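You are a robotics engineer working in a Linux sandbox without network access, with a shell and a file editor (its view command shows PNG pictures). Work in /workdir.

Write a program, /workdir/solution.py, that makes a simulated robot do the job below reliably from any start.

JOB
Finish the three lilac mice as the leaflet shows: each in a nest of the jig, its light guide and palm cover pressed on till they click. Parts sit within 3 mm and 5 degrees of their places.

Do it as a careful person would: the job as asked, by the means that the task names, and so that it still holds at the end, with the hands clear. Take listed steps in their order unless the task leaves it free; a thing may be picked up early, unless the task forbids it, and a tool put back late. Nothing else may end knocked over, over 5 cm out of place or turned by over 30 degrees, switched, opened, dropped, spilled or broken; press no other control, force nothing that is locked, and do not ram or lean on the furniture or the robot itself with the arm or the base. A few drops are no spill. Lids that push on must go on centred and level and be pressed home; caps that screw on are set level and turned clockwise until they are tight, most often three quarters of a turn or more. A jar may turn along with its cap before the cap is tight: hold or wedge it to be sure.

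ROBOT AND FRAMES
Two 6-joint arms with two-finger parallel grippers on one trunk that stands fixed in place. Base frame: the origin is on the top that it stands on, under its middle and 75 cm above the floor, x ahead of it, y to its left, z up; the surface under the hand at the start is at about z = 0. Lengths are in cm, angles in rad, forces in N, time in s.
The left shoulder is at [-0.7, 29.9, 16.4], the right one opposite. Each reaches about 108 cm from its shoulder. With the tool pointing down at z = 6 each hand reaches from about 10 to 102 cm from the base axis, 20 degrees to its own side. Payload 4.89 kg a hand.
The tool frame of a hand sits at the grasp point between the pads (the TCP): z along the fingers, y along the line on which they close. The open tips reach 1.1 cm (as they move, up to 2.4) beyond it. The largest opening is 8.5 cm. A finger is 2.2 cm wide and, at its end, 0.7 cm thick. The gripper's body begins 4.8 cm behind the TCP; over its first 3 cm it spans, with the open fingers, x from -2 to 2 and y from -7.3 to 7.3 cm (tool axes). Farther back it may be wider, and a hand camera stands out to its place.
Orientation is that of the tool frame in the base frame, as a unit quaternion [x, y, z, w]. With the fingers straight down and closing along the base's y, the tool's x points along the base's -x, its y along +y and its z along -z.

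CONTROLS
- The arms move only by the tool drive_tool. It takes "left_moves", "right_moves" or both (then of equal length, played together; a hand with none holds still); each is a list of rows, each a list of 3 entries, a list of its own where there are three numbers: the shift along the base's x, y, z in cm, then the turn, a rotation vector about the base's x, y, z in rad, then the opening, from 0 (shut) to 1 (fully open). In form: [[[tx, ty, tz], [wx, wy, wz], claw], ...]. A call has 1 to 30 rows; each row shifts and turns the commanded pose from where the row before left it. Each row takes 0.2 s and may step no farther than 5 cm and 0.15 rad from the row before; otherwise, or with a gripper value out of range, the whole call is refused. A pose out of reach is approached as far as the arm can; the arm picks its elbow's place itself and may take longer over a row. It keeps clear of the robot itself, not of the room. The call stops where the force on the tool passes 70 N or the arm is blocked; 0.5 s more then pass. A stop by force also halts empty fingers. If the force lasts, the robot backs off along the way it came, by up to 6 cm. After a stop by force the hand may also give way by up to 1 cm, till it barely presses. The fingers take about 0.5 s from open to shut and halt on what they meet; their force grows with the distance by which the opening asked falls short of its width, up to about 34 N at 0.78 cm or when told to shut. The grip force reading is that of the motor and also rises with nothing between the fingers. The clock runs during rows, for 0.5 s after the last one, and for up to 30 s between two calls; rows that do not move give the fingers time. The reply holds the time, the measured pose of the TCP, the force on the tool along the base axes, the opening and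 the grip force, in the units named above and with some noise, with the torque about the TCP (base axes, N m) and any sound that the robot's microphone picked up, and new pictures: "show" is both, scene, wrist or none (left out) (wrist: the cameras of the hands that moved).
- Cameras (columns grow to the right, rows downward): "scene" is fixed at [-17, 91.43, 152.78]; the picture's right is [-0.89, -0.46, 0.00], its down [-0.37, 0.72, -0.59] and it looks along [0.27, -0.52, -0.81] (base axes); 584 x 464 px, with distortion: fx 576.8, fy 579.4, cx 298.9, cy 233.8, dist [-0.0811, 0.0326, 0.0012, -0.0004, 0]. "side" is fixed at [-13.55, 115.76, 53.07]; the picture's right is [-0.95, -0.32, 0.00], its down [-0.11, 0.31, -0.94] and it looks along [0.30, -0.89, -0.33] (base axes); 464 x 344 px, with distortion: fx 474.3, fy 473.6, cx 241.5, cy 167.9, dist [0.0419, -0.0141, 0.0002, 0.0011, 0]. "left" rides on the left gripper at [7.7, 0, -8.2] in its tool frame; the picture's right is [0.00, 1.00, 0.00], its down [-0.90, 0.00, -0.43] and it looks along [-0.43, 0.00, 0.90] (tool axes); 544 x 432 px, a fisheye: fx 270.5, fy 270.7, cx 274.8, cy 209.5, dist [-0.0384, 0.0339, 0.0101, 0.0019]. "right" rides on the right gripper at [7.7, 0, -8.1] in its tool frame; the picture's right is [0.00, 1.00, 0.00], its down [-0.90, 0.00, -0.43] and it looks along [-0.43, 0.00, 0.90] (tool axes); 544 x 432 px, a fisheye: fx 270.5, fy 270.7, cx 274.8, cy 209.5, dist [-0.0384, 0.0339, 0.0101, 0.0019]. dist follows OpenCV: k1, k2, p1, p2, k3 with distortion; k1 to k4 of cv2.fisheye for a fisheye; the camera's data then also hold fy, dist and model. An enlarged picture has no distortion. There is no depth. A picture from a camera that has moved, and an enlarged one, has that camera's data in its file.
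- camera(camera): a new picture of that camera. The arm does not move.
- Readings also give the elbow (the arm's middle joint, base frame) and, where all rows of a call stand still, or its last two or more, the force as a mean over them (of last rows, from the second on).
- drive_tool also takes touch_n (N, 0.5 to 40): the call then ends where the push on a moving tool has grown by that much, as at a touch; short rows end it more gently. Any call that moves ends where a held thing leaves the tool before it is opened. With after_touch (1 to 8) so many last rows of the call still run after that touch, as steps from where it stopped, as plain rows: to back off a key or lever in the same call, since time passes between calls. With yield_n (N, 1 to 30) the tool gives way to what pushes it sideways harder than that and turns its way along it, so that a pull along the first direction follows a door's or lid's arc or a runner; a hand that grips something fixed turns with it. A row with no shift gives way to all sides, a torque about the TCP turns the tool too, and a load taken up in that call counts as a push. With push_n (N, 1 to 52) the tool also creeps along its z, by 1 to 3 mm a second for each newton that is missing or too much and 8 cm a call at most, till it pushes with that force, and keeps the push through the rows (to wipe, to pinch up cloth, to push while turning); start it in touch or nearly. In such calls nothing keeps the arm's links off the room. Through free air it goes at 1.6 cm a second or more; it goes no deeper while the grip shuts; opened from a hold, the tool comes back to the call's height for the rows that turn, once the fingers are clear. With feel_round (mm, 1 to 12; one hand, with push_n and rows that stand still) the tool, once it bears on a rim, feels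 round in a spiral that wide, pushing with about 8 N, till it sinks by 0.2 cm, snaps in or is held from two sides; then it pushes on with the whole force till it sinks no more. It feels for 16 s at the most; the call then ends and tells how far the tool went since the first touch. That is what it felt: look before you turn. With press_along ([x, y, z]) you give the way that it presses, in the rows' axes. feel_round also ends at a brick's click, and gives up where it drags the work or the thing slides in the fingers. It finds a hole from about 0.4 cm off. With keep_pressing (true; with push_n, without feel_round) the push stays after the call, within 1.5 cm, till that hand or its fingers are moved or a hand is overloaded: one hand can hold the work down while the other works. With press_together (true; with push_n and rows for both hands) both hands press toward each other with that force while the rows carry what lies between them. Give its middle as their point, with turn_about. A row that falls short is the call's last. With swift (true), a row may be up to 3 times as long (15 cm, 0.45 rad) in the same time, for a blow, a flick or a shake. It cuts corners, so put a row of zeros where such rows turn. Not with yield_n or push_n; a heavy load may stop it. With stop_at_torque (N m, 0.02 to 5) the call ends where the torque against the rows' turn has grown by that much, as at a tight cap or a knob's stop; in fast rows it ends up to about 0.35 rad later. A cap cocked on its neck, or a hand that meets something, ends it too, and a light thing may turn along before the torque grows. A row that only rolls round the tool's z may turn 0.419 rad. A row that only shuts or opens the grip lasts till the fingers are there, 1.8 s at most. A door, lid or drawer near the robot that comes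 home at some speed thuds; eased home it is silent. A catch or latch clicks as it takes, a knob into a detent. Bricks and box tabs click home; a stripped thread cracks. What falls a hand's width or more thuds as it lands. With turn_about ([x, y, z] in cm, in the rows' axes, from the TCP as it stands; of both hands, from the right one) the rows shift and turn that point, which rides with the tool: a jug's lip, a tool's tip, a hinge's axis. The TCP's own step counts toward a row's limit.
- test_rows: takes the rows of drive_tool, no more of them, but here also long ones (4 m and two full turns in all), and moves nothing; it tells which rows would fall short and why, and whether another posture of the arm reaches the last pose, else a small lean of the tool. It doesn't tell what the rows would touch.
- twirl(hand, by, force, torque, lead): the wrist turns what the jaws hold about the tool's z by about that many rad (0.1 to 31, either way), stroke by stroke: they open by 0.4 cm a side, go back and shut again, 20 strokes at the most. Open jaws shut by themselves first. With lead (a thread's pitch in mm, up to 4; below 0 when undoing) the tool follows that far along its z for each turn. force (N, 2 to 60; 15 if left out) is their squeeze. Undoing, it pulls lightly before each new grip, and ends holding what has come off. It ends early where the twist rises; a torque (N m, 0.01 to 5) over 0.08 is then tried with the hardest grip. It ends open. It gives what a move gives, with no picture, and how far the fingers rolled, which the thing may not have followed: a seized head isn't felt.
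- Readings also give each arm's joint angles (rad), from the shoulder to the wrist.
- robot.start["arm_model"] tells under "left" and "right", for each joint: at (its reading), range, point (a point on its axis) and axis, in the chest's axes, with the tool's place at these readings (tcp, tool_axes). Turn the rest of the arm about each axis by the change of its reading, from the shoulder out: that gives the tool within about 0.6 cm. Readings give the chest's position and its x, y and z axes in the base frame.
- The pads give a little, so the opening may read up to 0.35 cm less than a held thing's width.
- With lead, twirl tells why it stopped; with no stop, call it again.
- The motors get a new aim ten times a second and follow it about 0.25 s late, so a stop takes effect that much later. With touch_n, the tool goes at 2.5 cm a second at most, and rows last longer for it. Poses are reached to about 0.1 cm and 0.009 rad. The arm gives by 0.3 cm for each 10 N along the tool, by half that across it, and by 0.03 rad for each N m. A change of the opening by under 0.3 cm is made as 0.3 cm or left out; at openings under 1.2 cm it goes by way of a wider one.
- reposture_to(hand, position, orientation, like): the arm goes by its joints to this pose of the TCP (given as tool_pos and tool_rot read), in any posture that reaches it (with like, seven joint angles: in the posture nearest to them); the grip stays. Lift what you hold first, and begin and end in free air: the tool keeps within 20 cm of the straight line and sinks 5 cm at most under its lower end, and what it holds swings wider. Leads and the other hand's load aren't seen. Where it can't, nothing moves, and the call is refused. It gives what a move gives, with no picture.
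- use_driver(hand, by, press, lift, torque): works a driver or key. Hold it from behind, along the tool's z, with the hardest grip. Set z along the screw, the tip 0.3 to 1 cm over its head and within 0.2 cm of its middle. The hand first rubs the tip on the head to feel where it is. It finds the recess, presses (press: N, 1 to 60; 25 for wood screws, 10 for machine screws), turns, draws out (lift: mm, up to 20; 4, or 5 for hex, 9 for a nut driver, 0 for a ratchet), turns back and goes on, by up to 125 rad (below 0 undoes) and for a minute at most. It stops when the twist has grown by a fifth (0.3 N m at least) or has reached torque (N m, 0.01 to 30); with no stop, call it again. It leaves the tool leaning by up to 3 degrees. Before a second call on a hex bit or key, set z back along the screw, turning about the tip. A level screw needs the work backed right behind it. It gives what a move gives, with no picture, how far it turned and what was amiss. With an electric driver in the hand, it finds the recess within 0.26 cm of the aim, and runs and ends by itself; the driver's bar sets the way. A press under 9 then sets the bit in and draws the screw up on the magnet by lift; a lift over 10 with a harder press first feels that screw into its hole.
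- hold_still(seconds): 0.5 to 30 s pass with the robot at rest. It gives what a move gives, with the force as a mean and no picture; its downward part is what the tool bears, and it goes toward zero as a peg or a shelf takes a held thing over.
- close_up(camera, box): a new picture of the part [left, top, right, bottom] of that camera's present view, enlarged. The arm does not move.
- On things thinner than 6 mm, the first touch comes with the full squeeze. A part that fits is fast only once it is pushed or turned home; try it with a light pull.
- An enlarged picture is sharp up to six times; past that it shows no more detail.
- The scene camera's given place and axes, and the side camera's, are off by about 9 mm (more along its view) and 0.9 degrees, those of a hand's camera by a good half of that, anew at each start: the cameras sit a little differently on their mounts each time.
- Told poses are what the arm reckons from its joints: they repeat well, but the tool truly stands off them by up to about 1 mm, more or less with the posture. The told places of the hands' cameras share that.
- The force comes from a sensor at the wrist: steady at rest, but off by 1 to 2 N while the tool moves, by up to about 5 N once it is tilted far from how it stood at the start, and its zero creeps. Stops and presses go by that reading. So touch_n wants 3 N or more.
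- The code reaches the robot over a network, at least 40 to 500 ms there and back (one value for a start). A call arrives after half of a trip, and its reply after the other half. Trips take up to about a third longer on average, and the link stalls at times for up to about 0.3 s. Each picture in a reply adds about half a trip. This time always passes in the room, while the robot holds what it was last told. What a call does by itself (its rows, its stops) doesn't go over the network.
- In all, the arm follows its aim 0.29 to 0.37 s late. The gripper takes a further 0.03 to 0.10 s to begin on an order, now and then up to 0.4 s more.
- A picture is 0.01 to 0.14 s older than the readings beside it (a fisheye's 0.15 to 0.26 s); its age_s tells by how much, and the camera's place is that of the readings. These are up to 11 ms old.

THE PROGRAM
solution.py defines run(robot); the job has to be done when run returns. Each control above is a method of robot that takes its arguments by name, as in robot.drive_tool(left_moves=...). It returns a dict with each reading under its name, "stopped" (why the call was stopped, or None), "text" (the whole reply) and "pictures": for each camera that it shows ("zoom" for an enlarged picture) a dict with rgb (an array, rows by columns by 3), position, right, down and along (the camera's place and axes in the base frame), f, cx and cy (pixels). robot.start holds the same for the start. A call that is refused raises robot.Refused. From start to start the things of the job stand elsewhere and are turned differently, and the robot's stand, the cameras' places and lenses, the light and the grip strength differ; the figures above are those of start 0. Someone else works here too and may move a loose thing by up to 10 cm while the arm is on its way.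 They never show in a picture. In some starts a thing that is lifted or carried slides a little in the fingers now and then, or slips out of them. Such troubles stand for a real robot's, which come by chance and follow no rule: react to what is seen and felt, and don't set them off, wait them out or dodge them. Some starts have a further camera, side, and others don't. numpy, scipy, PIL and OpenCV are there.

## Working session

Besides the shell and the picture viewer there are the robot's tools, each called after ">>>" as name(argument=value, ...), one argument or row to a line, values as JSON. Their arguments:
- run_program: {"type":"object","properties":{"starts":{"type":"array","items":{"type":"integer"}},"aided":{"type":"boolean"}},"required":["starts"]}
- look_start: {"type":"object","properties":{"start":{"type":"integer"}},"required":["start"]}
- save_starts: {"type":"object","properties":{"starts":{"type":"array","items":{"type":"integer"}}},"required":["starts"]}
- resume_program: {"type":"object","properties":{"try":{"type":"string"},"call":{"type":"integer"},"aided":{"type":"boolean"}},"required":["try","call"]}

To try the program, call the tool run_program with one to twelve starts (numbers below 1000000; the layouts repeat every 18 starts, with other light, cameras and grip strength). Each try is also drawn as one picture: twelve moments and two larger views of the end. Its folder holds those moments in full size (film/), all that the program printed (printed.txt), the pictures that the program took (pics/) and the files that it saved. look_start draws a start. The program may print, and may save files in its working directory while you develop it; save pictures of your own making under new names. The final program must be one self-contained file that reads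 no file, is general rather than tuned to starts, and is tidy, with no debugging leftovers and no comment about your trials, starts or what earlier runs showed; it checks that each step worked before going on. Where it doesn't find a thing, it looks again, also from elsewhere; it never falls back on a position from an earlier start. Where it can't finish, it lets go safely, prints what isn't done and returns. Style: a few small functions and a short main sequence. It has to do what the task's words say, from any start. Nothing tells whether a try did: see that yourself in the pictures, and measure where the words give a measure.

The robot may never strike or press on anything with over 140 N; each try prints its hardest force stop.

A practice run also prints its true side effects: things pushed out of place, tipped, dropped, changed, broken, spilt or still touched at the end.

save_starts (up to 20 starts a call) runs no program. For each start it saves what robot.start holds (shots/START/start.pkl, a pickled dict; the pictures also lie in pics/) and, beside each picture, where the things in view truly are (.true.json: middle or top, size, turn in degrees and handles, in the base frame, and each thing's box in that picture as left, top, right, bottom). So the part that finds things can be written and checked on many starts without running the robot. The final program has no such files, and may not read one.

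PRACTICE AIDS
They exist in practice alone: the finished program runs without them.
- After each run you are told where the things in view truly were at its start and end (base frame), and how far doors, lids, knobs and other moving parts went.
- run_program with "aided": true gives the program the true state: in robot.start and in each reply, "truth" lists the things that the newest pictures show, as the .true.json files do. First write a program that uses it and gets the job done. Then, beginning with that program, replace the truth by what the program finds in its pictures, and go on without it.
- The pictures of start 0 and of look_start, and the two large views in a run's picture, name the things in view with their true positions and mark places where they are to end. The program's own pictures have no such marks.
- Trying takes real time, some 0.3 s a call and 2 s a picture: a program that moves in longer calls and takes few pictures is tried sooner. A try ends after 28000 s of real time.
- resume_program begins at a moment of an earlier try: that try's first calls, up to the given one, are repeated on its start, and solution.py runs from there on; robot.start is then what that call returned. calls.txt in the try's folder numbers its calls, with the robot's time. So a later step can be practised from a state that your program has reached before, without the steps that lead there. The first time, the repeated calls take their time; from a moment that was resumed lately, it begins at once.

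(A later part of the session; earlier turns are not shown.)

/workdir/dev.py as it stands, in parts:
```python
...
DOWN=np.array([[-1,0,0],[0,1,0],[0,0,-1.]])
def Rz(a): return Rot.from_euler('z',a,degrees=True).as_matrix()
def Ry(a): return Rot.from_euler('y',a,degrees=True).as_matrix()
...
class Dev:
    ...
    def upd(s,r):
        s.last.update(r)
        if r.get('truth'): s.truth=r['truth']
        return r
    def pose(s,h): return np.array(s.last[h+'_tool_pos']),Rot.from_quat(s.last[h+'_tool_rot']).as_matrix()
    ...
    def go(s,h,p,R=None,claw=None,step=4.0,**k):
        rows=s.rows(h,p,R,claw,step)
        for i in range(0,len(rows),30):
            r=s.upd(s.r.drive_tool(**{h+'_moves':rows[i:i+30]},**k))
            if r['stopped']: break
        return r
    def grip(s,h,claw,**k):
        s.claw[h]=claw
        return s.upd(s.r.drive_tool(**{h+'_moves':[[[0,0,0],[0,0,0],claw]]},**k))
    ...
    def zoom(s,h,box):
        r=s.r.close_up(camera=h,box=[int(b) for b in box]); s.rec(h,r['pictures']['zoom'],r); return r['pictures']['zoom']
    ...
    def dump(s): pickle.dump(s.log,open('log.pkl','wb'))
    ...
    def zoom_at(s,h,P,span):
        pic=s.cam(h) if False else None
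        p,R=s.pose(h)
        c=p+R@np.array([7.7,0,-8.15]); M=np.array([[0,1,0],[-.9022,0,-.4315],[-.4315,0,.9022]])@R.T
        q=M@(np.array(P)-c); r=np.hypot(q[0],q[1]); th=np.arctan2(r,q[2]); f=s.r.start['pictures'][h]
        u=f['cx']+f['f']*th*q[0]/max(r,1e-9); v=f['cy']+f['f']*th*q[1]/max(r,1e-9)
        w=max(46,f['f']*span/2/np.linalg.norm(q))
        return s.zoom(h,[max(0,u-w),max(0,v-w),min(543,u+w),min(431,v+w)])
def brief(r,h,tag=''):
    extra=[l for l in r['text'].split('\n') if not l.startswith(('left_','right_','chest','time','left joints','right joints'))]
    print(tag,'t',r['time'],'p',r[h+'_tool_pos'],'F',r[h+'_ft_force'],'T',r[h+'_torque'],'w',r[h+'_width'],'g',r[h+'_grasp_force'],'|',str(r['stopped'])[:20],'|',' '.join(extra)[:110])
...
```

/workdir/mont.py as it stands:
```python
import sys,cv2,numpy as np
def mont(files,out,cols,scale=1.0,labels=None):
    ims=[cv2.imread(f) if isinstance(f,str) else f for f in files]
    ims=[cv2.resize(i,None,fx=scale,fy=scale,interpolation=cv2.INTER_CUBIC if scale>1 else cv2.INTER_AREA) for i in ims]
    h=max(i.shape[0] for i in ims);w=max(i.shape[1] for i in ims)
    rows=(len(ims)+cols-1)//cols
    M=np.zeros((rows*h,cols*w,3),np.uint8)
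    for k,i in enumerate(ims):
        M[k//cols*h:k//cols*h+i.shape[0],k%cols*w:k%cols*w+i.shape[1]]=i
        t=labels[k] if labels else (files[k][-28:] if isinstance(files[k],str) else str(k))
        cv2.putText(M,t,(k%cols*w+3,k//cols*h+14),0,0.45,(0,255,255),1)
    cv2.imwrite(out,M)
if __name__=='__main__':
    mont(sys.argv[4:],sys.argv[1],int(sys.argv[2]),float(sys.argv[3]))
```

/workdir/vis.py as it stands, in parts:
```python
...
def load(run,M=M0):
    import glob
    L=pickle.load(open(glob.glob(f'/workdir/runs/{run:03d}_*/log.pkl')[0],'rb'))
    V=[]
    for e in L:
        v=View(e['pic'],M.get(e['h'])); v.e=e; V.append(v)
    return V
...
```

>>> run_program(
  starts=[0],
  aided=true,
)

```text
start 0: the program ran to its end; ended at 53 s after 39 calls; force stops 0; side effects: none; picture: runs/008_start0/film.png
truly, at the start (base frame, cm): bare lilac mouse middle [26.8, 18.0, 1.9], turned -22.0 degrees; bare lilac mouse middle [42.2, 19.2, 1.9], turned -19.0 degrees; bare lilac mouse middle [23.6, 35.3, 1.9], turned 176.0 degrees; pink light guide middle [28.8, -33.8, 1.6], turned -90.0 degrees; lilac palm cover middle [28.0, -43.6, 1.6], turned -89.0 degrees; pink light guide middle [37.0, -33.8, 1.6], turned -90.0 degrees; lilac palm cover middle [36.7, -42.6, 1.6], turned -92.0 degrees; pink light guide middle [45.2, -33.8, 1.6], turned -90.0 degrees; lilac palm cover middle [45.7, -42.6, 1.6], turned -82.0 degrees; left mouse button middle [43.1, 16.1, 2.7], turned to -0.0 degrees (shut 0.0, open 1.0); yellow speed button middle [41.9, 18.3, 3.4], slid to -0.0 (shut 0.0, open 0.1); scroll wheel middle [41.1, 16.0, 2.4], turned to -0.0 degrees (shut 0.0, open 360.0); yellow thumb button middle [44.7, 17.0, 2.2], slid to -0.0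 (shut 0.0, open 0.1); leaflet middle [65.3, -10.2, 13.3], turned -90.0 degrees; right mouse button middle [39.6, 17.3, 2.7], turned to -0.0 degrees (shut 0.0, open 1.0); yellow thumb button middle [29.2, 15.7, 2.2], slid to -0.0 (shut 0.0, open 0.1)
truly, at the end (base frame, cm): bare lilac mouse middle [26.8, 18.0, 1.9], turned -22.0 degrees; bare lilac mouse middle [42.2, 19.2, 1.9], turned -19.0 degrees; bare lilac mouse middle [23.6, 35.3, 1.9], turned 176.0 degrees; pink light guide middle [28.8, -33.8, 1.6], turned -90.0 degrees; lilac palm cover middle [28.0, -43.6, 1.6], turned -89.0 degrees; pink light guide middle [37.0, -33.8, 1.6], turned -90.0 degrees; lilac palm cover middle [36.7, -42.6, 1.6], turned -92.0 degrees; pink light guide middle [45.2, -33.8, 1.6], turned -90.0 degrees; lilac palm cover middle [45.7, -42.6, 1.6], turned -82.0 degrees; leaflet middle [65.3, -10.2, 13.3], turned -90.0 degrees; left mouse button middle [43.1, 16.1, 2.7], turned to -0.0 degrees (shut 0.0, open 1.0); scroll wheel middle [41.1, 16.0, 2.4], turned to -0.0 degrees (shut 0.0, open 360.0); yellow speed button middle [41.9, 18.3, 3.4], slid to -0.0 (shut 0.0, open 0.1); yellow thumb button middle [44.7, 17.0, 2.2], slid to -0.0 (shut 0.0, open 0.1); left mouse button middle [27.5, 14.9, 2.7], turned to -0.0 degrees (shut 0.0, open 1.0); right mouse button middle [39.6, 17.3, 2.7], turned to -0.0 degrees (shut 0.0, open 1.0)
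truly, parts that move: left mouse button turns from 0 (shut) to 1 (open) degrees: -0 at the start, -0 to -0 on the way, -0 at the end; yellow speed button slides from 0 (shut) to 1 (open) mm: -0 at the start, -0 to -0 on the way, -0 at the end; scroll wheel turns from 0 (shut) to 360 (open) degrees: -0 at the start, -0 to -0 on the way, -0 at the end; yellow thumb button slides from 0 (shut) to 1 (open) mm: -0 at the start, -0 to -0 on the way, -0 at the end; right mouse button turns from 0 (shut) to 1 (open) degrees: -0 at the start, -0 to -0 on the way, -0 at the end; left mouse button turns from 0 (shut) to 1 (open) degrees: -0 at the start, -0 to -0 on the way, -0 at the end; left mouse button turns from 0 (shut) to 1 (open) degrees: -0 at the start, -0 to -0 on the way, -0 at the end
in reach', 'every row is in reach': '', 'truth': [{'name': 'bare lilac mouse', 'centre': [26.8, 18.0, 1.9], 'size': [6.6, 12.6, 3.9], 'yaw': -22.0, 'tilt': 0, 'foot_top_z': [0.0, 3.9]}, {'name': 'bare lilac mouse', 'centre': [42.2, 19.2, 1.9], 'size': [6.6, 12.6, 3.9], 'yaw': -19.0, 'tilt': 0, 'foot_top_z': [0.0, 3.9]}, {'name': 'bare lilac mouse', 'centre': [23.6, 35.3, 1.9], 'size': [6.6, 12.6, 3.9], 'yaw': 176.0, 'tilt': 0, 'foot_top_z': [0.0, 3.9]}, {'name': 'pink light guide', 'centre': [28.8, -33.8, 1.6], 'size': [6.5, 0.4, 2.3], 'yaw': -90.0, 'tilt': 0, 'foot_top_z': [0.4, 2.8]}, {'name': 'lilac palm cover', 'centre': [28.0, -43.6, 1.6], 'size': [6.6, 4.9, 3.1], 'yaw': -89.0, 'tilt': 9, 'foot_top_z': [-0.3, 3.5]}, {'name': 'pink light guide', 'centre': [37.0, -33.8, 1.6], 'size': [6.5, 0.4, 2.3], 'yaw': -90.0, 'tilt': 0, 'foot_top_z': [0.4, 2.8]}, {'name': 'lilac palm cover', 'centre': [36.7, -42.6, 1.6], 'size': [6.6, 4.9, 3.1], 'yaw': -92.0, 'tilt': 9, 'foot_top_z': [-0.3, 3.5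]}, {'name': 'pink light guide', 'centre': [45.2, -33.8, 1.6], 'size': [6.5, 0.4, 2.3], 'yaw': -90.0, 'tilt': 0, 'foot_top_z': [0.4, 2.8]}, {'name': 'lilac palm cover', 'centre': [45.7, -42.6, 1.6], 'size': [6.6, 4.9, 3.1], 'yaw': -82.0, 'tilt': 9, 'foot_top_z': [-0.3, 3.5]}, {'name': 'leaflet', 'centre': [65.3, -10.2, 13.3], 'size': [42.0, 19.3, 26.5], 'yaw': -90.0, 'tilt': 0, 'foot_top_z': [0.0, 26.5]}, {'name': 'left mouse button', 'centre': [43.1, 16.1, 2.7], 'handles': [[42.3, 14.7, 2.7]], 'moves': 'turns', 'axis': [0.94, -0.33, 0.0], 'pivot': [42.3, 19.5, 3.4], 'now': -0.0, 'shut_open': [0.0, 1.0]}, {'name': 'scroll wheel', 'centre': [41.1, 16.0, 2.4], 'moves': 'turns', 'axis': [0.94, -0.33, 0.0], 'pivot': [41.1, 16.0, 2.4], 'now': -0.0, 'shut_open': [0.0, 360.0]}, {'name': 'yellow speed button', 'centre': [41.9, 18.3, 3.4], 'moves': 'slides', 'axis': [0.0, 0.0, -1.0], 'now': -0.0, 'shut_open': [0.0, 0.1]}, {'name': 'yellow thumb button', 'centre': [44.7, 17.0, 2.2], 'moves': 'slides', 'axis': [-0.94, 0.33, 0.0], 'now': -0.0, 'shut_open': [0.0, 0.1]}, {'name': 'left mouse button', 'centre': [27.5, 14.9, 2.7], 'handles': [[26.7, 13.4, 2.7]], 'moves': 'turns', 'axis': [0.93, -0.37, 0.0], 'pivot': [26.8, 18.2, 3.4], 'now': -0.0, 'shut_open': [0.0, 1.0]}, {'name': 'right mouse button', 'centre': [39.6, 17.3, 2.7], 'handles': [[39.3, 15.7, 2.7]], 'moves': 'turns', 'axis': [0.94, -0.33, 0.0], 'pivot': [42.3, 19.5, 3.4], 'now': -0.0, 'shut_open': [0.0, 1.0]}], 'pictures': {}}
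```

```bash
cd /workdir; cut -c1-900 runs/008_start0/printed.txt
```

```text
[-5, 30, -15] err [-0.13  0.06 -0.01] [ 0.    -0.002  0.   ] 3.3
[0, 0, 0] err [-0.12  0.02 -0.01] [ 0.002 -0.002  0.   ] 4.6
[0, 0, 0] err [-0.12  0.02 -0.01] [ 0.002 -0.002  0.   ] 6.8
[0.05, 0, 0] err [-0.06  0.03 -0.02] [ 0.002 -0.002  0.   ] 8.0
[0.05, 0, 0] err [-0.1  -0.06 -0.03] [ 0.002 -0.002  0.   ] 9.2
[0.05, 0, 0] err [-0.04  0.   -0.03] [ 0.002 -0.002  0.   ] 10.4
[0.05, 0, 0] err [-0.09  0.   -0.02] [ 0.002 -0.002  0.   ] 11.8
[0.05, 0, 0] err [-0.06  0.04 -0.02] [ 0.002 -0.002  0.   ] 12.9
[-0.05, 0, 0] err [-0.09  0.01 -0.01] [ 0.002 -0.002  0.   ] 14.1
[-0.05, 0, 0] err [-0.05  0.01 -0.02] [ 0.002 -0.002  0.   ] 15.4
[-0.05, 0, 0] err [ 0.    0.01 -0.02] [ 0.002 -0.002  0.   ] 16.6
[-0.05, 0, 0] err [-0.03 -0.04  0.06] [ 0.002 -0.002  0.   ] 17.8
[-0.05, 0, 0] err [ 0.02 -0.03  0.06] [ 0.002 -0.002  0.   ] 19.0
[-0.05, 0, 0] err [-0.06 -0.01  0.07] [ 0.002 -0.002  0.   ] 20.2
[0, 0.05, 0] err [-0.06 -0.06  0.06] [ 0.002 -0.002  0.   ] 21.4
[0, 0.05, 0] err [-0.1  -0.03  0.06] [ 0.002 -0.002  0.   ] 22.6
[0, 0.05, 0] err [-0.02 -0.    0.06] [ 0.002 -0.002  0.   ] 23.9
[0, 0.05, 0] err [-0.09  0.    0.06] [ 0.002 -0.002  0.   ] 25.1
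[0, -0.05, 0] err [-0.02 -0.01  0.05] [ 0.002 -0.002  0.   ] 26.3
[0, -0.05, 0] err [-0.02  0.04  0.05] [ 0.002 -0.002  0.   ] 27.6
[0, -0.05, 0] err [-0.05 -0.04  0.04] [ 0.002 -0.002  0.   ] 28.8
[0, -0.05, 0] err [-0.05  0.01  0.04] [ 0.002 -0.002  0.   ] 30.0
[0, -0.05, 0] err [-0.02 -0.01  0.04] [ 0.002 -0.002  0.   ] 31.4
[0, 0, 2] err [-0.03 -0.02  0.03] [ 0.002 -0.002  0.   ] 32.6
[0, 0, -1] err [-0.02 -0.05 -0.03] [0.002 0.    0.   ] 33.8
[0, 0, -1] err [-0.03 -0.03  0.06] [ 0.002 -0.002  0.   ] 35.0
[0, 0, -0.2] err [-0.04 -0.06  0.06] [ 0.002 -0.002  0.   ] 36.2
[0, 0, -0.2] err [-0.03 -0.05  0.05] [ 0.002 -0.002  0.   ] 37.4
[0, 0, 2] err [-0.04 -0.04  0.06] [ 0.002 -0.002  0.   ] 38.7
[0, 0, -2] err [-0.01 -0.03  0.01] [0.002 0.    0.   ] 41.7
[3, 0, 0] err [-0.08 -0.02  0.02] [0.002 0.    0.   ] 42.9
[-3, 0, 0] err [-0.04 -0.03 -0.01] [ 0.002 -0.004  0.   ] 44.1
[0, 3, 0] err [-0.11 -0.02 -0.  ] [ 0.    -0.002  0.   ] 45.3
[0, -3, 0] err [-0.07 -0.03 -0.01] [ 0.004 -0.002  0.   ] 46.6
[0, 0, 3] err [-0.07 -0.01 -0.01] [ 0.002 -0.002  0.   ] 47.8
[0, 0, -3] err [-0.07  0.    0.07] [0.002 0.    0.   ] 49.0
[-0.04  0.01  0.02]
time: 51.8
left_tool_pos: [47.34, 3.64, 29.45]
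left_tool_rot: [-0.001, 1.0, 0.0, 0.0]
left_ft_force: [0.0, 0.1, 0.0]
left_mean force: [0.1, 0.11, 0.01]
left_torque: [-0.02, 0.0, 0.0]
left_width: 8.5
left_grasp_force: 0.1
left_joint angles: [0.508, 0.138, 0.0, 1.557, 1.696, 1.571, 0.51]
left_elbow: [10.78, 38.5, 58.51]
right_tool_pos: [38.32, -13.07, 9.87]
right_tool_rot: [-0.001, 1.0, 0.0, 0.002]
right_ft_force: [0.2, 0.1, 0.4]
right_mean force: [0.18, 0.13, 0.42]
right_torque: [-0.02, 0.03, 0.02]
right_width: 8.5
right_grasp_force: 0.0
right_joint angles: [0.417, 0.021, 0.0, 2.238, 2.26, 1.573, 0.415]
right_elbow: [6.51, -40.99, 58.91]
chest position: [-0.0, 0.02, 16.41]
chest axes: [[1.0, 0.0, 0.0], [0.0, 1.0, 0.0], [0.0, 0.0, 1.0]]
{'stopped': None, 'text': 'right hand would fall short: row 1, 2 (row 1: the arm would meet the other arm; short by 68.4 cm and 0.0 rad; no clear posture reaches the last pose from here)', 'right hand would fall short': 'row 1, 2 (row 1: the arm would meet the other arm; short by 68.4 cm and 0.0 rad; no clear posture reaches the last pose from here)', 'truth': [{'name': 'bare lilac mouse', 'centre': [26.8, 18.0, 1.9], 'size': [6.6, 12.6, 3.9], 'yaw': -22.0, 'tilt': 0, 'foot_top_z': [0.0, 3.9]}, {'name': 'bare lilac mouse', 'centre': [42.2, 19.2, 1.9], 'size': [6.6, 12.6, 3.9], 'yaw': -19.0, 'tilt': 0, 'foot_top_z': [0.0, 3.9]}, {'name': 'bare lilac mouse', 'centre': [23.6, 35.3, 1.9], 'size': [6.6, 12.6, 3.9], 'yaw': 176.0, 'tilt': 0, 'foot_top_z': [0.0, 3.9]}, {'name': 'pink light guide', 'centre': [28.8, -33.8, 1.6], 'size': [6.5, 0.4, 2.3], 'yaw': -90.0, 'tilt': 0, 'foot_top_z': [0.4,
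{'stopped': None, 'text': 'every row is in reach', 'every row is in reach': '', 'truth': [{'name': 'bare lilac mouse', 'centre': [26.8, 18.0, 1.9], 'size': [6.6, 12.6, 3.9], 'yaw': -22.0, 'tilt': 0, 'foot_top_z': [0.0, 3.9]}, {'name': 'bare lilac mouse', 'centre': [42.2, 19.2, 1.9], 'size': [6.6, 12.6, 3.9], 'yaw': -19.0, 'tilt': 0, 'foot_top_z': [0.0, 3.9]}, {'name': 'bare lilac mouse', 'centre': [23.6, 35.3, 1.9], 'size': [6.6, 12.6, 3.9], 'yaw': 176.0, 'tilt': 0, 'foot_top_z': [0.0, 3.9]}, {'name': 'pink light guide', 'centre': [28.8, -33.8, 1.6], 'size': [6.5, 0.4, 2.3], 'yaw': -90.0, 'tilt': 0, 'foot_top_z': [0.4, 2.8]}, {'name': 'lilac palm cover', 'centre': [28.0, -43.6, 1.6], 'size': [6.6, 4.9, 3.1], 'yaw': -89.0, 'tilt': 9, 'foot_top_z': [-0.3, 3.5]}, {'name': 'pink light guide', 'centre': [37.0, -33.8, 1.6], 'size': [6.5, 0.4, 2.3], 'yaw': -90.0, 'tilt': 0, 'foot_top_z': [0.4, 
```

```bash
cd /workdir; cat >> dev.py <<'E'
def tr(d,name,near):
    L=[t for t in d.truth if name in t['name'] and 'size' in t]
    if not L: return None
    t=min(L,key=lambda t:np.linalg.norm(np.array(t['centre'][:2])-near[:2])); return t['centre'],t['yaw'],t['tilt']
def rel(d,h,v,n=1,claw=None,w=(0,0,0),still=0,**k):
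    if claw is not None: d.claw[h]=claw
    c=min(1,d.claw[h])
    return d.upd(d.r.drive_tool(**{h+'_moves':[[(np.array(v)/n).tolist(),(np.array(w)/n).tolist(),c]]*n+[[[0,0,0],[0,0,0],c]]*still},**k))
E
cat > solution.py <<'E'
import sys; sys.path.insert(0,'/workdir')
from dev import *
def run(robot):
    d=Dev(robot); h='right'; d.claw[h]=0; N=np.array([39,-10,5])
    def look(): d.zoom_at('left',N,9); print('   ',tr(d,'guide',N),tr(d,'lilac mouse',N))
    T=Rz(90)@DOWN
    d.go(h,[39.05,-10.07,6.7+.95],T); brief(d.last,h); look()
    for k in range(5):
        brief(rel(d,h,[-.1,0,0],still=2),h,'side')
    look()
    r=rel(d,h,[0,0,-1],10,touch_n=5); brief(r,h,'down'); look()
    r=d.grip(h,.12); brief(r,h,'open'); look()
    rel(d,h,[0,0,1.5]); d.grip(h,0); look(); d.go(h,[39.2,-10.07,7.8])
    r=rel(d,h,[0,0,-1],10,touch_n=4); brief(r,h,'touch')
    for k in range(15):
        r=rel(d,h,[0,0,-.1]); brief(r,h,'press')
        if r['right_ft_force'][2]>40: break
    look(); rel(d,h,[0,0,5],2); look()
    d.dump()
E
```

```text
(no output)
```

>>> resume_program(
  try="007_start0",
  call=47,
  aided=true,
)

```text
start 0: the program crashed; ended at 85 s after 1 calls; force stops 0; side effects: batch guide is still touched; picture: runs/009_start0/film.png
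truly, at the start (base frame, cm): bare lilac mouse middle [26.8, 18.0, 1.9], turned -22.0 degrees; bare lilac mouse middle [42.2, 19.2, 1.9], turned -19.0 degrees; bare lilac mouse middle [23.6, 35.3, 1.9], turned 176.0 degrees; pink light guide middle [28.8, -33.8, 1.6], turned -90.0 degrees; lilac palm cover middle [28.0, -43.6, 1.6], turned -89.0 degrees; pink light guide middle [37.0, -33.8, 1.6], turned -90.0 degrees; lilac palm cover middle [36.7, -42.6, 1.6], turned -92.0 degrees; pink light guide middle [45.2, -33.8, 1.6], turned -90.0 degrees; lilac palm cover middle [45.7, -42.6, 1.6], turned -82.0 degrees; left mouse button middle [43.1, 16.1, 2.7], turned to -0.0 degrees (shut 0.0, open 1.0); yellow speed button middle [41.9, 18.3, 3.4], slid to -0.0 (shut 0.0, open 0.1); scroll wheel middle [41.1, 16.0, 2.4], turned to -0.0 degrees (shut 0.0, open 360.0); yellow thumb button middle [44.7, 17.0, 2.2], slid to -0.0 (shut 0.0, open 0.1); leaflet middle [65.3, -10.2, 13.3], turned -90.0 degrees; right mouse button middle [39.6, 17.3, 2.7], turned to -0.0 degrees (shut 0.0, open 1.0); yellow thumb button middle [29.2, 15.7, 2.2], slid to -0.0 (shut 0.0, open 0.1)
truly, at the end (base frame, cm): bare lilac mouse middle [26.8, 18.0, 1.9], turned -22.0 degrees; bare lilac mouse middle [37.6, -10.0, 2.9], turned -92.0 degrees; bare lilac mouse middle [23.6, 35.3, 1.9], turned 176.0 degrees; pink light guide middle [28.8, -33.8, 1.6], turned -90.0 degrees; lilac palm cover middle [28.0, -43.6, 1.6], turned -89.0 degrees; pink light guide middle [39.0, -10.0, 4.4], turned -90.0 degrees; lilac palm cover middle [36.7, -42.6, 1.6], turned -92.0 degrees; pink light guide middle [45.2, -33.8, 1.6], turned -90.0 degrees; lilac palm cover middle [45.7, -42.6, 1.6], turned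 -82.0 degrees; yellow speed button middle [36.7, -10.0, 4.4], slid to -0.0 (shut 0.0, open 0.1); right mouse button middle [35.0, -8.1, 3.7], turned to -0.0 degrees (shut 0.0, open 1.0); left mouse button middle [34.9, -11.7, 3.7], turned to -0.0 degrees (shut 0.0, open 1.0); yellow thumb button middle [36.3, -13.0, 3.2], slid to -0.0 (shut 0.0, open 0.1); scroll wheel middle [34.2, -9.9, 3.4], turned to -0.0 degrees (shut 0.0, open 360.0); left mouse button middle [27.5, 14.9, 2.7], turned to -0.0 degrees (shut 0.0, open 1.0); yellow thumb button middle [29.2, 15.7, 2.2], slid to -0.0 (shut 0.0, open 0.1)
truly, parts that move: left mouse button turns from 0 (shut) to 1 (open) degrees: -0 at the start, -0 to -0 on the way, -0 at the end; yellow speed button slides from 0 (shut) to 1 (open) mm: -0 at the start, -0 to -0 on the way, -0 at the end; scroll wheel turns from 0 (shut) to 360 (open) degrees: -0 at the start, -0 to -0 on the way, -0 at the end; yellow thumb button slides from 0 (shut) to 1 (open) mm: -0 at the start, -0 to -0 on the way, -0 at the end; right mouse button turns from 0 (shut) to 1 (open) degrees: -0 at the start, -0 to -0 on the way, -0 at the end; scroll wheel turns from 0 (shut) to 360 (open) degrees: -0 at the start, -0 to -0 on the way, -0 at the end; left mouse button turns from 0 (shut) to 1 (open) degrees: -0 at the start, -0 to -0 on the way, -0 at the end; left mouse button turns from 0 (shut) to 1 (open) degrees: -0 at the start, -0 to -0 on the way, -0 at the end
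 t 85.2 p [39.09, -10.03, 7.62] F [-0.2, 0.1, 0.4] T [-0.01, -0.03, 0.02] w 0.35 g 29.7 | None | 
Traceback (most recent call last):
  File "solution.py", line 7, in run
    d.go(h,[39.05,-10.07,6.7+.95],T); brief(d.last,h); look()
                                                       ~~~~^^
  File "solution.py", line 5, in look
    def look(): d.zoom_at('left',N,9); print('   ',tr(d,'guide',N),tr(d,'lilac mouse',N))
                ~~~~~~~~~^^^^^^^^^^^^
  File "/workdir/dev.py", line 59, in zoom_at
    q=M@(np.array(P)-c); r=np.hypot(q[0],q[1]); th=np.arctan2(r,q[2]); f=s.r.start['pictures'][h]
                                                                         ~~~~~~~~~~~~~~~~~~~~~^^^
KeyError: 'left'
```

```bash
cd /workdir; sed -i "s/f=s.r.start\['pictures'\]\[h\]/f=s.r.start['pictures'].get(h,dict(f=270.5,cx=274.8,cy=209.5))/" dev.py
```

```text
(no output)
```

>>> resume_program(
  try="007_start0",
  call=47,
  aided=true,
)

```text
start 0: the program ran to its end; ended at 127 s after 35 calls; force stops 0; side effects: none; picture: runs/010_start0/film.png
truly, at the start (base frame, cm): bare lilac mouse middle [26.8, 18.0, 1.9], turned -22.0 degrees; bare lilac mouse middle [42.2, 19.2, 1.9], turned -19.0 degrees; bare lilac mouse middle [23.6, 35.3, 1.9], turned 176.0 degrees; pink light guide middle [28.8, -33.8, 1.6], turned -90.0 degrees; lilac palm cover middle [28.0, -43.6, 1.6], turned -89.0 degrees; pink light guide middle [37.0, -33.8, 1.6], turned -90.0 degrees; lilac palm cover middle [36.7, -42.6, 1.6], turned -92.0 degrees; pink light guide middle [45.2, -33.8, 1.6], turned -90.0 degrees; lilac palm cover middle [45.7, -42.6, 1.6], turned -82.0 degrees; left mouse button middle [43.1, 16.1, 2.7], turned to -0.0 degrees (shut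 0.0, open 1.0); yellow speed button middle [41.9, 18.3, 3.4], slid to -0.0 (shut 0.0, open 0.1); scroll wheel middle [41.1, 16.0, 2.4], turned to -0.0 degrees (shut 0.0, open 360.0); yellow thumb button middle [44.7, 17.0, 2.2], slid to -0.0 (shut 0.0, open 0.1); leaflet middle [65.3, -10.2, 13.3], turned -90.0 degrees; right mouse button middle [39.6, 17.3, 2.7], turned to -0.0 degrees (shut 0.0, open 1.0); yellow thumb button middle [29.2, 15.7, 2.2], slid to -0.0 (shut 0.0, open 0.1)
truly, at the end (base frame, cm): bare lilac mouse middle [26.8, 18.0, 1.9], turned -22.0 degrees; bare lilac mouse middle [37.6, -9.9, 2.9], turned -90.0 degrees; bare lilac mouse middle [23.6, 35.3, 1.9], turned 176.0 degrees; pink light guide middle [28.8, -33.8, 1.6], turned -90.0 degrees; lilac palm cover middle [28.0, -43.6, 1.6], turned -89.0 degrees; pink light guide middle [38.6, -9.9, 3.8], turned -90.0 degrees; lilac palm cover middle [36.7, -42.6, 1.6], turned -92.0 degrees; pink light guide middle [45.2, -33.8, 1.6], turned -90.0 degrees; lilac palm cover middle [45.7, -42.6, 1.6], turned -82.0 degrees; yellow speed button middle [36.6, -9.9, 4.4], slid to -0.0 (shut 0.0, open 0.1); left mouse button middle [34.9, -11.8, 3.7], turned to -0.0 degrees (shut 0.0, open 1.0); right mouse button middle [34.9, -8.1, 3.7], turned to -0.0 degrees (shut 0.0, open 1.0); yellow thumb button middle [36.3, -13.0, 3.2], slid to -0.0 (shut 0.0, open 0.1); scroll wheel middle [34.1, -9.9, 3.4], turned to -0.0 degrees (shut 0.0, open 360.0); left mouse button middle [27.5, 14.9, 2.7], turned to -0.0 degrees (shut 0.0, open 1.0); yellow thumb button middle [29.2, 15.7, 2.2], slid to -0.0 (shut 0.0, open 0.1)
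truly, parts that move: left mouse button turns from 0 (shut) to 1 (open) degrees: -0 at the start, -0 to -0 on the way, -0 at the end; yellow speed button slides from 0 (shut) to 1 (open) mm: -0 at the start, -0 to -0 on the way, -0 at the end; scroll wheel turns from 0 (shut) to 360 (open) degrees: -0 at the start, -0 to -0 on the way, -0 at the end; yellow thumb button slides from 0 (shut) to 1 (open) mm: -0 at the start, -0 to -0 on the way, -0 at the end; right mouse button turns from 0 (shut) to 1 (open) degrees: -0 at the start, -0 to -0 on the way, -0 at the end; left mouse button turns from 0 (shut) to 1 (open) degrees: -0 at the start, -0 to -0 on the way, -0 at the end; left mouse button turns from 0 (shut) to 1 (open) degrees: -0 at the start, -0 to -0 on the way, -0 at the end; left mouse button turns from 0 (shut) to 1 (open) degrees: -0 at the start, -0 to -0 on the way, -0 at the end
 | None | 
    ([38.6, -10.0, 4.4], -90.0, 0) ([37.6, -10.0, 2.9], -90.0, 0)
down t 96.5 p [38.67, -10.04, 7.3] F [0.1, -0.2, 1.4] T [-0.02, -0.03, 0.02] w 0.35 g 30.0 | stopped in row 7 (ri | stopped in row 7 (right hand): the force on the tool changed by as much as was asked; the commanded pose now l
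    ([38.6, -10.0, 4.1], -90.0, 0) ([37.6, -10.0, 2.9], -90.0, 0)
open t 98.5 p [38.66, -10.03, 7.3] F [0.0, 0.3, 0.3] T [-0.03, -0.02, 0.01] w 1.01 g 0.2 | None | 
    ([38.6, -10.0, 3.9], -90.0, 0) ([37.6, -10.0, 2.9], -90.0, 0)
    ([38.6, -10.0, 3.9], -90.0, 0) ([37.6, -10.0, 2.9], -90.0, 0)
touch t 105.7 p [39.23, -10.03, 7.5] F [0.1, 0.6, 1.8] T [-0.07, 0.0, 0.02] w 0.0 g 27.7 | stopped in row 7 (ri | stopped in row 7 (right hand): the force on the tool changed by as much as was asked; the commanded pose now l
press t 106.9 p [39.23, -10.03, 7.48] F [-0.1, 0.2, 3.1] T [-0.04, -0.01, 0.02] w 0.0 g 27.0 | None | 
press t 108.1 p [39.24, -10.02, 7.45] F [-0.6, 0.2, 5.4] T [-0.06, -0.02, 0.02] w 0.0 g 27.7 | None | 
press t 109.3 p [39.29, -10.01, 7.43] F [-0.8, -0.1, 7.6] T [-0.05, 0.01, 0.02] w 0.0 g 26.7 | None | 
press t 110.5 p [39.28, -10.01, 7.4] F [0.3, 0.1, 9.8] T [0.02, 0.05, 0.02] w 0.0 g 27.8 | None | 
press t 111.8 p [39.3, -10.0, 7.39] F [-1.8, -0.9, 10.8] T [-0.04, 0.07, 0.02] w 0.0 g 27.0 | None | 
press t 113.0 p [39.27, -10.02, 7.37] F [-0.9, -0.4, 12.8] T [-0.03, 0.04, 0.02] w 0.0 g 27.1 | None | 
press t 114.2 p [39.27, -10.02, 7.34] F [-1.3, -0.3, 15.1] T [-0.06, 0.03, 0.04] w 0.0 g 26.8 | None | 
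press t 115.4 p [39.29, -10.02, 7.29] F [-1.4, -0.5, 16.6] T [-0.03, 0.1, 0.03] w 0.0 g 27.2 | None | 
press t 116.7 p [39.34, -9.98, 7.23] F [-1.8, -0.8, 17.2] T [0.05, 0.06, 0.03] w 0.0 g 26.9 | None | 
press t 117.9 p [39.41, -10.01, 6.84] F [4.1, -1.0, 9.5] T [-0.06, -0.06, 0.04] w 0.0 g 27.0 | None | heard: snap
press t 119.1 p [39.41, -10.01, 6.84] F [3.7, -1.1, 12.6] T [-0.13, 0.0, 0.03] w 0.0 g 27.2 | None | 
press t 120.3 p [39.42, -10.01, 6.83] F [3.3, -1.8, 15.1] T [-0.09, 0.04, 0.05] w 0.0 g 27.2 | None | 
press t 121.5 p [39.42, -10.0, 6.83] F [2.2, -2.1, 17.9] T [-0.11, 0.0, 0.05] w 0.0 g 27.4 | None | 
press t 122.8 p [39.43, -10.0, 6.83] F [2.2, -2.4, 20.6] T [-0.13, 0.13, 0.05] w 0.0 g 26.9 | None | 
press t 123.9 p [39.44, -10.0, 6.83] F [1.1, -3.0, 23.5] T [-0.11, 0.1, 0.05] w 0.0 g 27.1 | None | 
    ([38.6, -9.9, 3.8], -90.0, 0) ([37.6, -9.9, 2.9], -90.0, 0)
    ([38.6, -9.9, 3.8], -90.0, 0) ([37.6, -9.9, 2.9], -90.0, 0)
```

```bash
cd /workdir; head -9 runs/010_start0/printed.txt | cut -c1-150; python3 - <<'E'
from vis import *
from mont import mont
V=load(10)
mont([(255*(v.rgb[...,::-1]/255.)**.6).astype(np.uint8) for v in V[1:]],'v/a.png',3,.8)
E
```

```text
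 t 85.2 p [39.09, -10.03, 7.62] F [-0.2, 0.1, 0.4] T [-0.01, -0.03, 0.02] w 0.35 g 29.7 | None | 
    ([39.0, -10.0, 4.4], -90.0, 1) ([37.6, -10.0, 2.9], -92.0, 0)
side t 87.3 p [38.97, -10.05, 7.62] F [-0.1, 0.5, 0.2] T [-0.07, -0.01, 0.0] w 0.35 g 29.4 | None | 
side t 88.9 p [38.92, -9.97, 7.6] F [0.2, 0.2, 0.2] T [-0.02, 0.02, -0.01] w 0.35 g 29.9 | None | 
side t 90.5 p [38.87, -10.02, 7.61] F [-0.1, 0.5, 0.3] T [-0.05, -0.03, 0.0] w 0.35 g 29.4 | None | 
side t 92.1 p [38.7, -9.99, 7.59] F [0.6, 0.6, -0.1] T [-0.07, 0.06, 0.01] w 0.35 g 29.2 | None | 
side t 93.7 p [38.65, -10.03, 7.6] F [2.5, 0.8, 0.2] T [-0.09, -0.03, 0.03] w 0.35 g 29.6 | None | 
    ([38.6, -10.0, 4.4], -90.0, 0) ([37.6, -10.0, 2.9], -90.0, 0)
down t 96.5 p [38.67, -10.04, 7.3] F [0.1, -0.2, 1.4] T [-0.02, -0.03, 0.02] w 0.35 g 30.0 | stopped in row 7 (ri | stopped in row 7 (right hand): the
```

View /workdir/v/a.png

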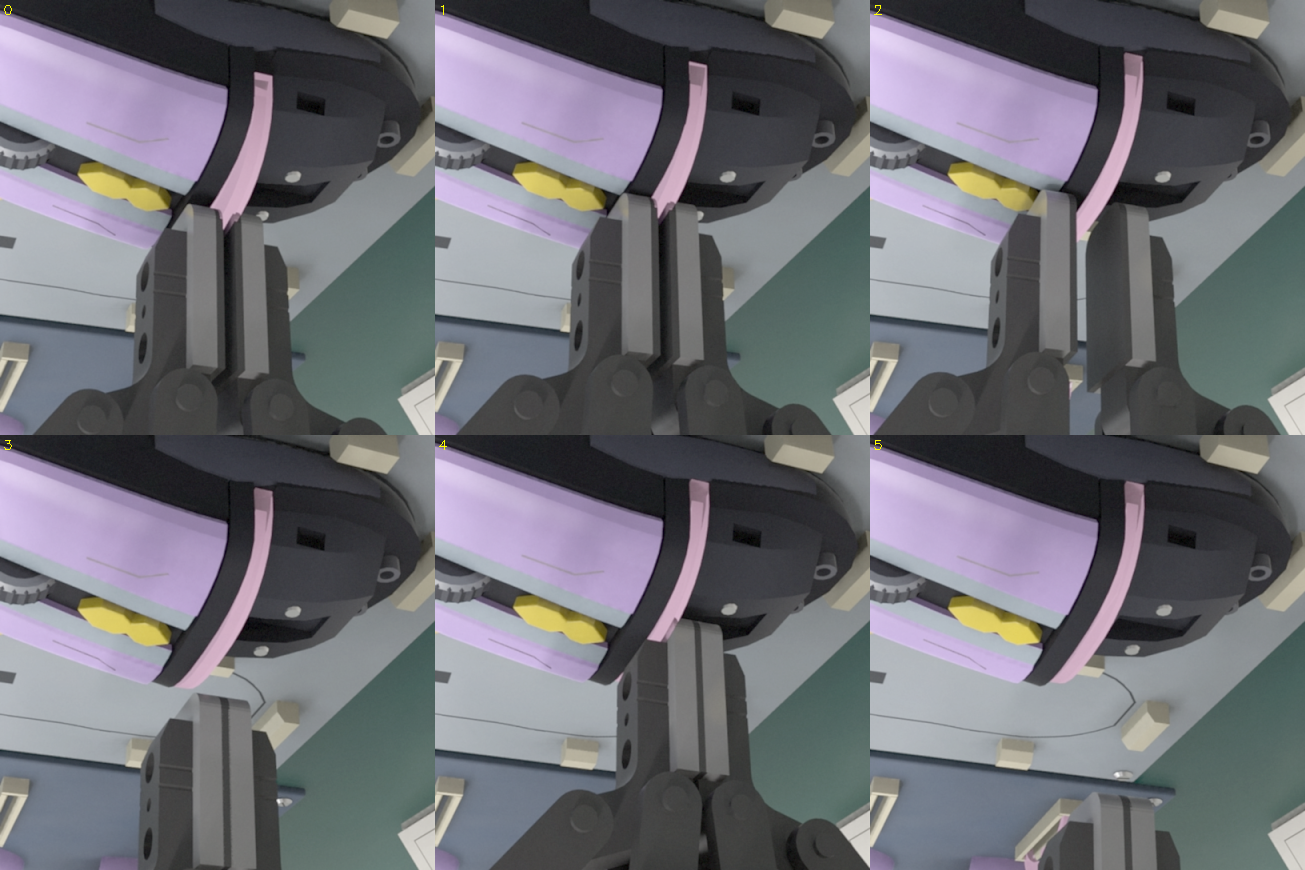

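```bash
cd /workdir; tail -1 runs/010_start0/calls.txt; cat > solution.py <<'E'
import sys; sys.path.insert(0,'/workdir')
from dev import *
def run(robot):
    d=Dev(robot); h='right'; d.claw[h]=0; N=np.array([41,-10,4])
    def look(): d.zoom_at('left',N,10); print('   ',tr(d,'cover',N),tr(d,'lilac mouse',N))
    C=np.array([36.78,-42.72,1.6]); Rc=Rz(-2)@Ry(-9)
    T=Rz(-2)@DOWN; p=C+Rz(-2)@[-1.2,0,0]; p[2]=.55+1.75
    d.go(h,p+[0,0,10],T,claw=.92); d.go(h,p,T); d.zoom(h,[140,130,410,400]); brief(d.grip(h,0),h,'grip'); print(tr(d,'cover',C)); d.zoom(h,[140,130,410,400])
    p=d.pose(h)[0]; rel(d,h,[0,0,10],4); d.zoom(h,[140,130,410,400]); print(tr(d,'cover',C))
    S=np.array([37.62+3.8,-9.95,3.35]); p2=S+Rc.T@(p-C); T2=Rc.T@T; print(p2)
    d.go(h,p2+[0,0,6],T2); d.go(h,p2+[.1,0,1.2],T2); d.zoom(h,[140,130,410,400]); look()
    r=rel(d,h,[0,0,-1.5],15,touch_n=4); brief(r,h,'down'); look()
    for k in range(12):
        r=rel(d,h,[0,0,-.1]); brief(r,h,'press')
        if r['right_ft_force'][2]>30: break
    look()
    r=d.grip(h,.9); brief(r,h,'open'); look()
    rel(d,h,[0,0,6],2); look();d.zoom(h,[140,130,410,400])
    d.dump()
E
```

```text
82 126.3 s close_up
```

>>> resume_program(
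  try="010_start0",
  call=81,
  aided=true,
)

```text
start 0: the program ran to its end; ended at 166 s after 31 calls; force stops 0; side effects: none; picture: runs/011_start0/film.png
truly, at the start (base frame, cm): bare lilac mouse middle [26.8, 18.0, 1.9], turned -22.0 degrees; bare lilac mouse middle [42.2, 19.2, 1.9], turned -19.0 degrees; bare lilac mouse middle [23.6, 35.3, 1.9], turned 176.0 degrees; pink light guide middle [28.8, -33.8, 1.6], turned -90.0 degrees; lilac palm cover middle [28.0, -43.6, 1.6], turned -89.0 degrees; pink light guide middle [37.0, -33.8, 1.6], turned -90.0 degrees; lilac palm cover middle [36.7, -42.6, 1.6], turned -92.0 degrees; pink light guide middle [45.2, -33.8, 1.6], turned -90.0 degrees; lilac palm cover middle [45.7, -42.6, 1.6], turned -82.0 degrees; left mouse button middle [43.1, 16.1, 2.7], turned to -0.0 degrees (shut 0.0, open 1.0); yellow speed button middle [41.9, 18.3, 3.4], slid to -0.0 (shut 0.0, open 0.1); scroll wheel middle [41.1, 16.0, 2.4], turned to -0.0 degrees (shut 0.0, open 360.0); yellow thumb button middle [44.7, 17.0, 2.2], slid to -0.0 (shut 0.0, open 0.1); leaflet middle [65.3, -10.2, 13.3], turned -90.0 degrees; right mouse button middle [39.6, 17.3, 2.7], turned to -0.0 degrees (shut 0.0, open 1.0); yellow thumb button middle [29.2, 15.7, 2.2], slid to -0.0 (shut 0.0, open 0.1)
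truly, at the end (base frame, cm): bare lilac mouse middle [26.8, 18.0, 1.9], turned -22.0 degrees; bare lilac mouse middle [37.6, -10.1, 2.9], turned -91.0 degrees; bare lilac mouse middle [23.6, 35.3, 1.9], turned 176.0 degrees; pink light guide middle [28.8, -33.8, 1.6], turned -90.0 degrees; lilac palm cover middle [28.0, -43.6, 1.6], turned -89.0 degrees; pink light guide middle [38.7, -10.1, 3.8], turned -91.0 degrees; lilac palm cover middle [41.5, -10.2, 3.6], turned -90.0 degrees; pink light guide middle [45.2, -33.8, 1.6], turned -90.0 degrees; lilac palm cover middle [45.7, -42.6, 1.6], turned -82.0 degrees; yellow speed button middle [36.6, -10.1, 4.4], slid to -0.0 (shut 0.0, open 0.1); yellow thumb button middle [36.3, -13.2, 3.2], slid to -0.0 (shut 0.0, open 0.1); left mouse button middle [34.9, -11.9, 3.7], turned to -0.0 degrees (shut 0.0, open 1.0); right mouse button middle [35.0, -8.3, 3.7], turned to -0.0 degrees (shut 0.0, open 1.0); scroll wheel middle [34.1, -10.1, 3.4], turned to -0.0 degrees (shut 0.0, open 360.0); left mouse button middle [27.5, 14.9, 2.7], turned to -0.0 degrees (shut 0.0, open 1.0); yellow thumb button middle [29.2, 15.7, 2.2], slid to -0.0 (shut 0.0, open 0.1)
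truly, parts that move: left mouse button turns from 0 (shut) to 1 (open) degrees: -0 at the start, -0 to -0 on the way, -0 at the end; yellow speed button slides from 0 (shut) to 1 (open) mm: -0 at the start, -0 to -0 on the way, -0 at the end; scroll wheel turns from 0 (shut) to 360 (open) degrees: -0 at the start, -0 to -0 on the way, -0 at the end; yellow thumb button slides from 0 (shut) to 1 (open) mm: -0 at the start, -0 to -0 on the way, -0 at the end; right mouse button turns from 0 (shut) to 1 (open) degrees: -0 at the start, -0 to -0 on the way, -0 at the end; left mouse button turns from 0 (shut) to 1 (open) degrees: -0 at the start, -0 to -0 on the way, -0 at the end; left mouse button turns from 0 (shut) to 1 (open) degrees: -0 at the start, -0 to -0 on the way, -0 at the end; left mouse button turns from 0 (shut) to 1 (open) degrees: -0 at the start, -0 to -0 on the way, -0 at the end
grip t 133.6 p [35.59, -42.7, 2.44] F [0.0, 0.4, 4.1] T [-0.04, 0.01, 0.04] w 5.77 g 31.7 | None | 
([36.7, -42.7, 1.6], -92.0, 9)
([36.7, -42.7, 11.5], -92.0, 9)
[40.37608242 -9.97154258  4.36581101]
    ([41.5, -10.2, 4.8], -90.0, 2) ([37.6, -9.9, 2.9], -90.0, 0)
down t 144.4 p [40.48, -10.25, 5.41] F [1.3, -3.3, 0.0] T [0.23, 0.13, -0.05] w 6.51 g 33.9 | stopped in row 6 (ri | stopped in row 6 (right hand): the force on the tool changed by as much as was asked (hand on the other arm); 
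    ([41.5, -10.2, 4.5], -91.0, 1) ([37.6, -9.9, 2.9], -90.0, 0)
press t 146.1 p [40.5, -10.17, 5.37] F [1.5, -5.6, 1.2] T [0.45, 0.12, -0.1] w 6.51 g 33.7 | None | 
press t 147.3 p [40.55, -10.15, 5.31] F [0.4, -5.4, 2.2] T [0.49, 0.04, -0.03] w 6.51 g 34.1 | None | 
press t 148.5 p [40.53, -10.16, 5.26] F [0.6, -5.2, 2.7] T [0.52, 0.03, -0.04] w 6.51 g 33.4 | None | 
press t 149.7 p [40.5, -10.16, 5.13] F [0.5, -5.0, 3.2] T [0.52, 0.01, -0.03] w 6.51 g 34.0 | None | 
press t 150.9 p [40.48, -10.2, 4.99] F [0.5, -5.4, 3.2] T [0.57, 0.01, -0.05] w 6.51 g 33.3 | None | 
press t 152.1 p [40.53, -10.17, 4.96] F [-0.1, -5.5, 3.5] T [0.58, -0.05, -0.02] w 6.51 g 34.3 | None | 
press t 153.3 p [40.51, -10.16, 4.79] F [0.6, -5.4, 3.5] T [0.59, 0.02, -0.03] w 6.51 g 33.8 | None | 
press t 154.5 p [40.51, -10.16, 4.76] F [0.8, -5.4, 3.4] T [0.58, 0.04, -0.03] w 6.51 g 33.9 | None | 
press t 155.7 p [40.47, -10.19, 4.62] F [0.6, -5.7, 3.4] T [0.62, 0.0, -0.05] w 6.51 g 33.6 | None | 
press t 156.9 p [40.53, -10.15, 4.52] F [0.0, -6.2, 4.4] T [0.65, 0.02, -0.01] w 6.51 g 33.9 | None | 
press t 158.2 p [40.51, -10.16, 4.51] F [0.8, -5.9, 4.7] T [0.65, 0.04, -0.03] w 6.51 g 34.0 | None | 
press t 159.4 p [40.51, -10.18, 4.5] F [0.7, -5.9, 7.1] T [0.59, 0.02, -0.03] w 6.51 g 33.5 | None | 
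    ([41.5, -10.2, 3.6], -90.0, 1) ([37.6, -10.1, 2.9], -90.0, 0)
open t 162.6 p [40.49, -10.36, 4.48] F [0.3, -2.1, -1.5] T [0.04, 0.06, 0.01] w 7.66 g 0.0 | None | 
    ([41.5, -10.2, 3.6], -90.0, 0) ([37.6, -10.1, 2.9], -91.0, 0)
    ([41.5, -10.2, 3.6], -90.0, 0) ([37.6, -10.1, 2.9], -91.0, 0)
```

```bash
cd /workdir; cat runs/011_start0/calls.txt | sed -n '82,95p' | tr '\n' ';'; python3 - <<'E'
from vis import *
from mont import mont
V=load(11)
mont([(255*(v.rgb[...,::-1]/255.)**.7).astype(np.uint8) for v in [V[i] for i in (0,1,2,3,4,6,8,9)]],'v/a.png',4,.8)
E
```

```text
82 129.4 s drive_tool;83 130.9 s drive_tool;84 131.3 s close_up;85 133.6 s drive_tool;86 134.0 s close_up;87 135.9 s drive_tool;88 136.3 s close_up;89 139.3 s drive_tool;90 141.4 s drive_tool;91 141.7 s close_up;92 142.2 s close_up;93 144.4 s drive_tool;94 144.7 s close_up;95 146.1 s drive_tool;
```

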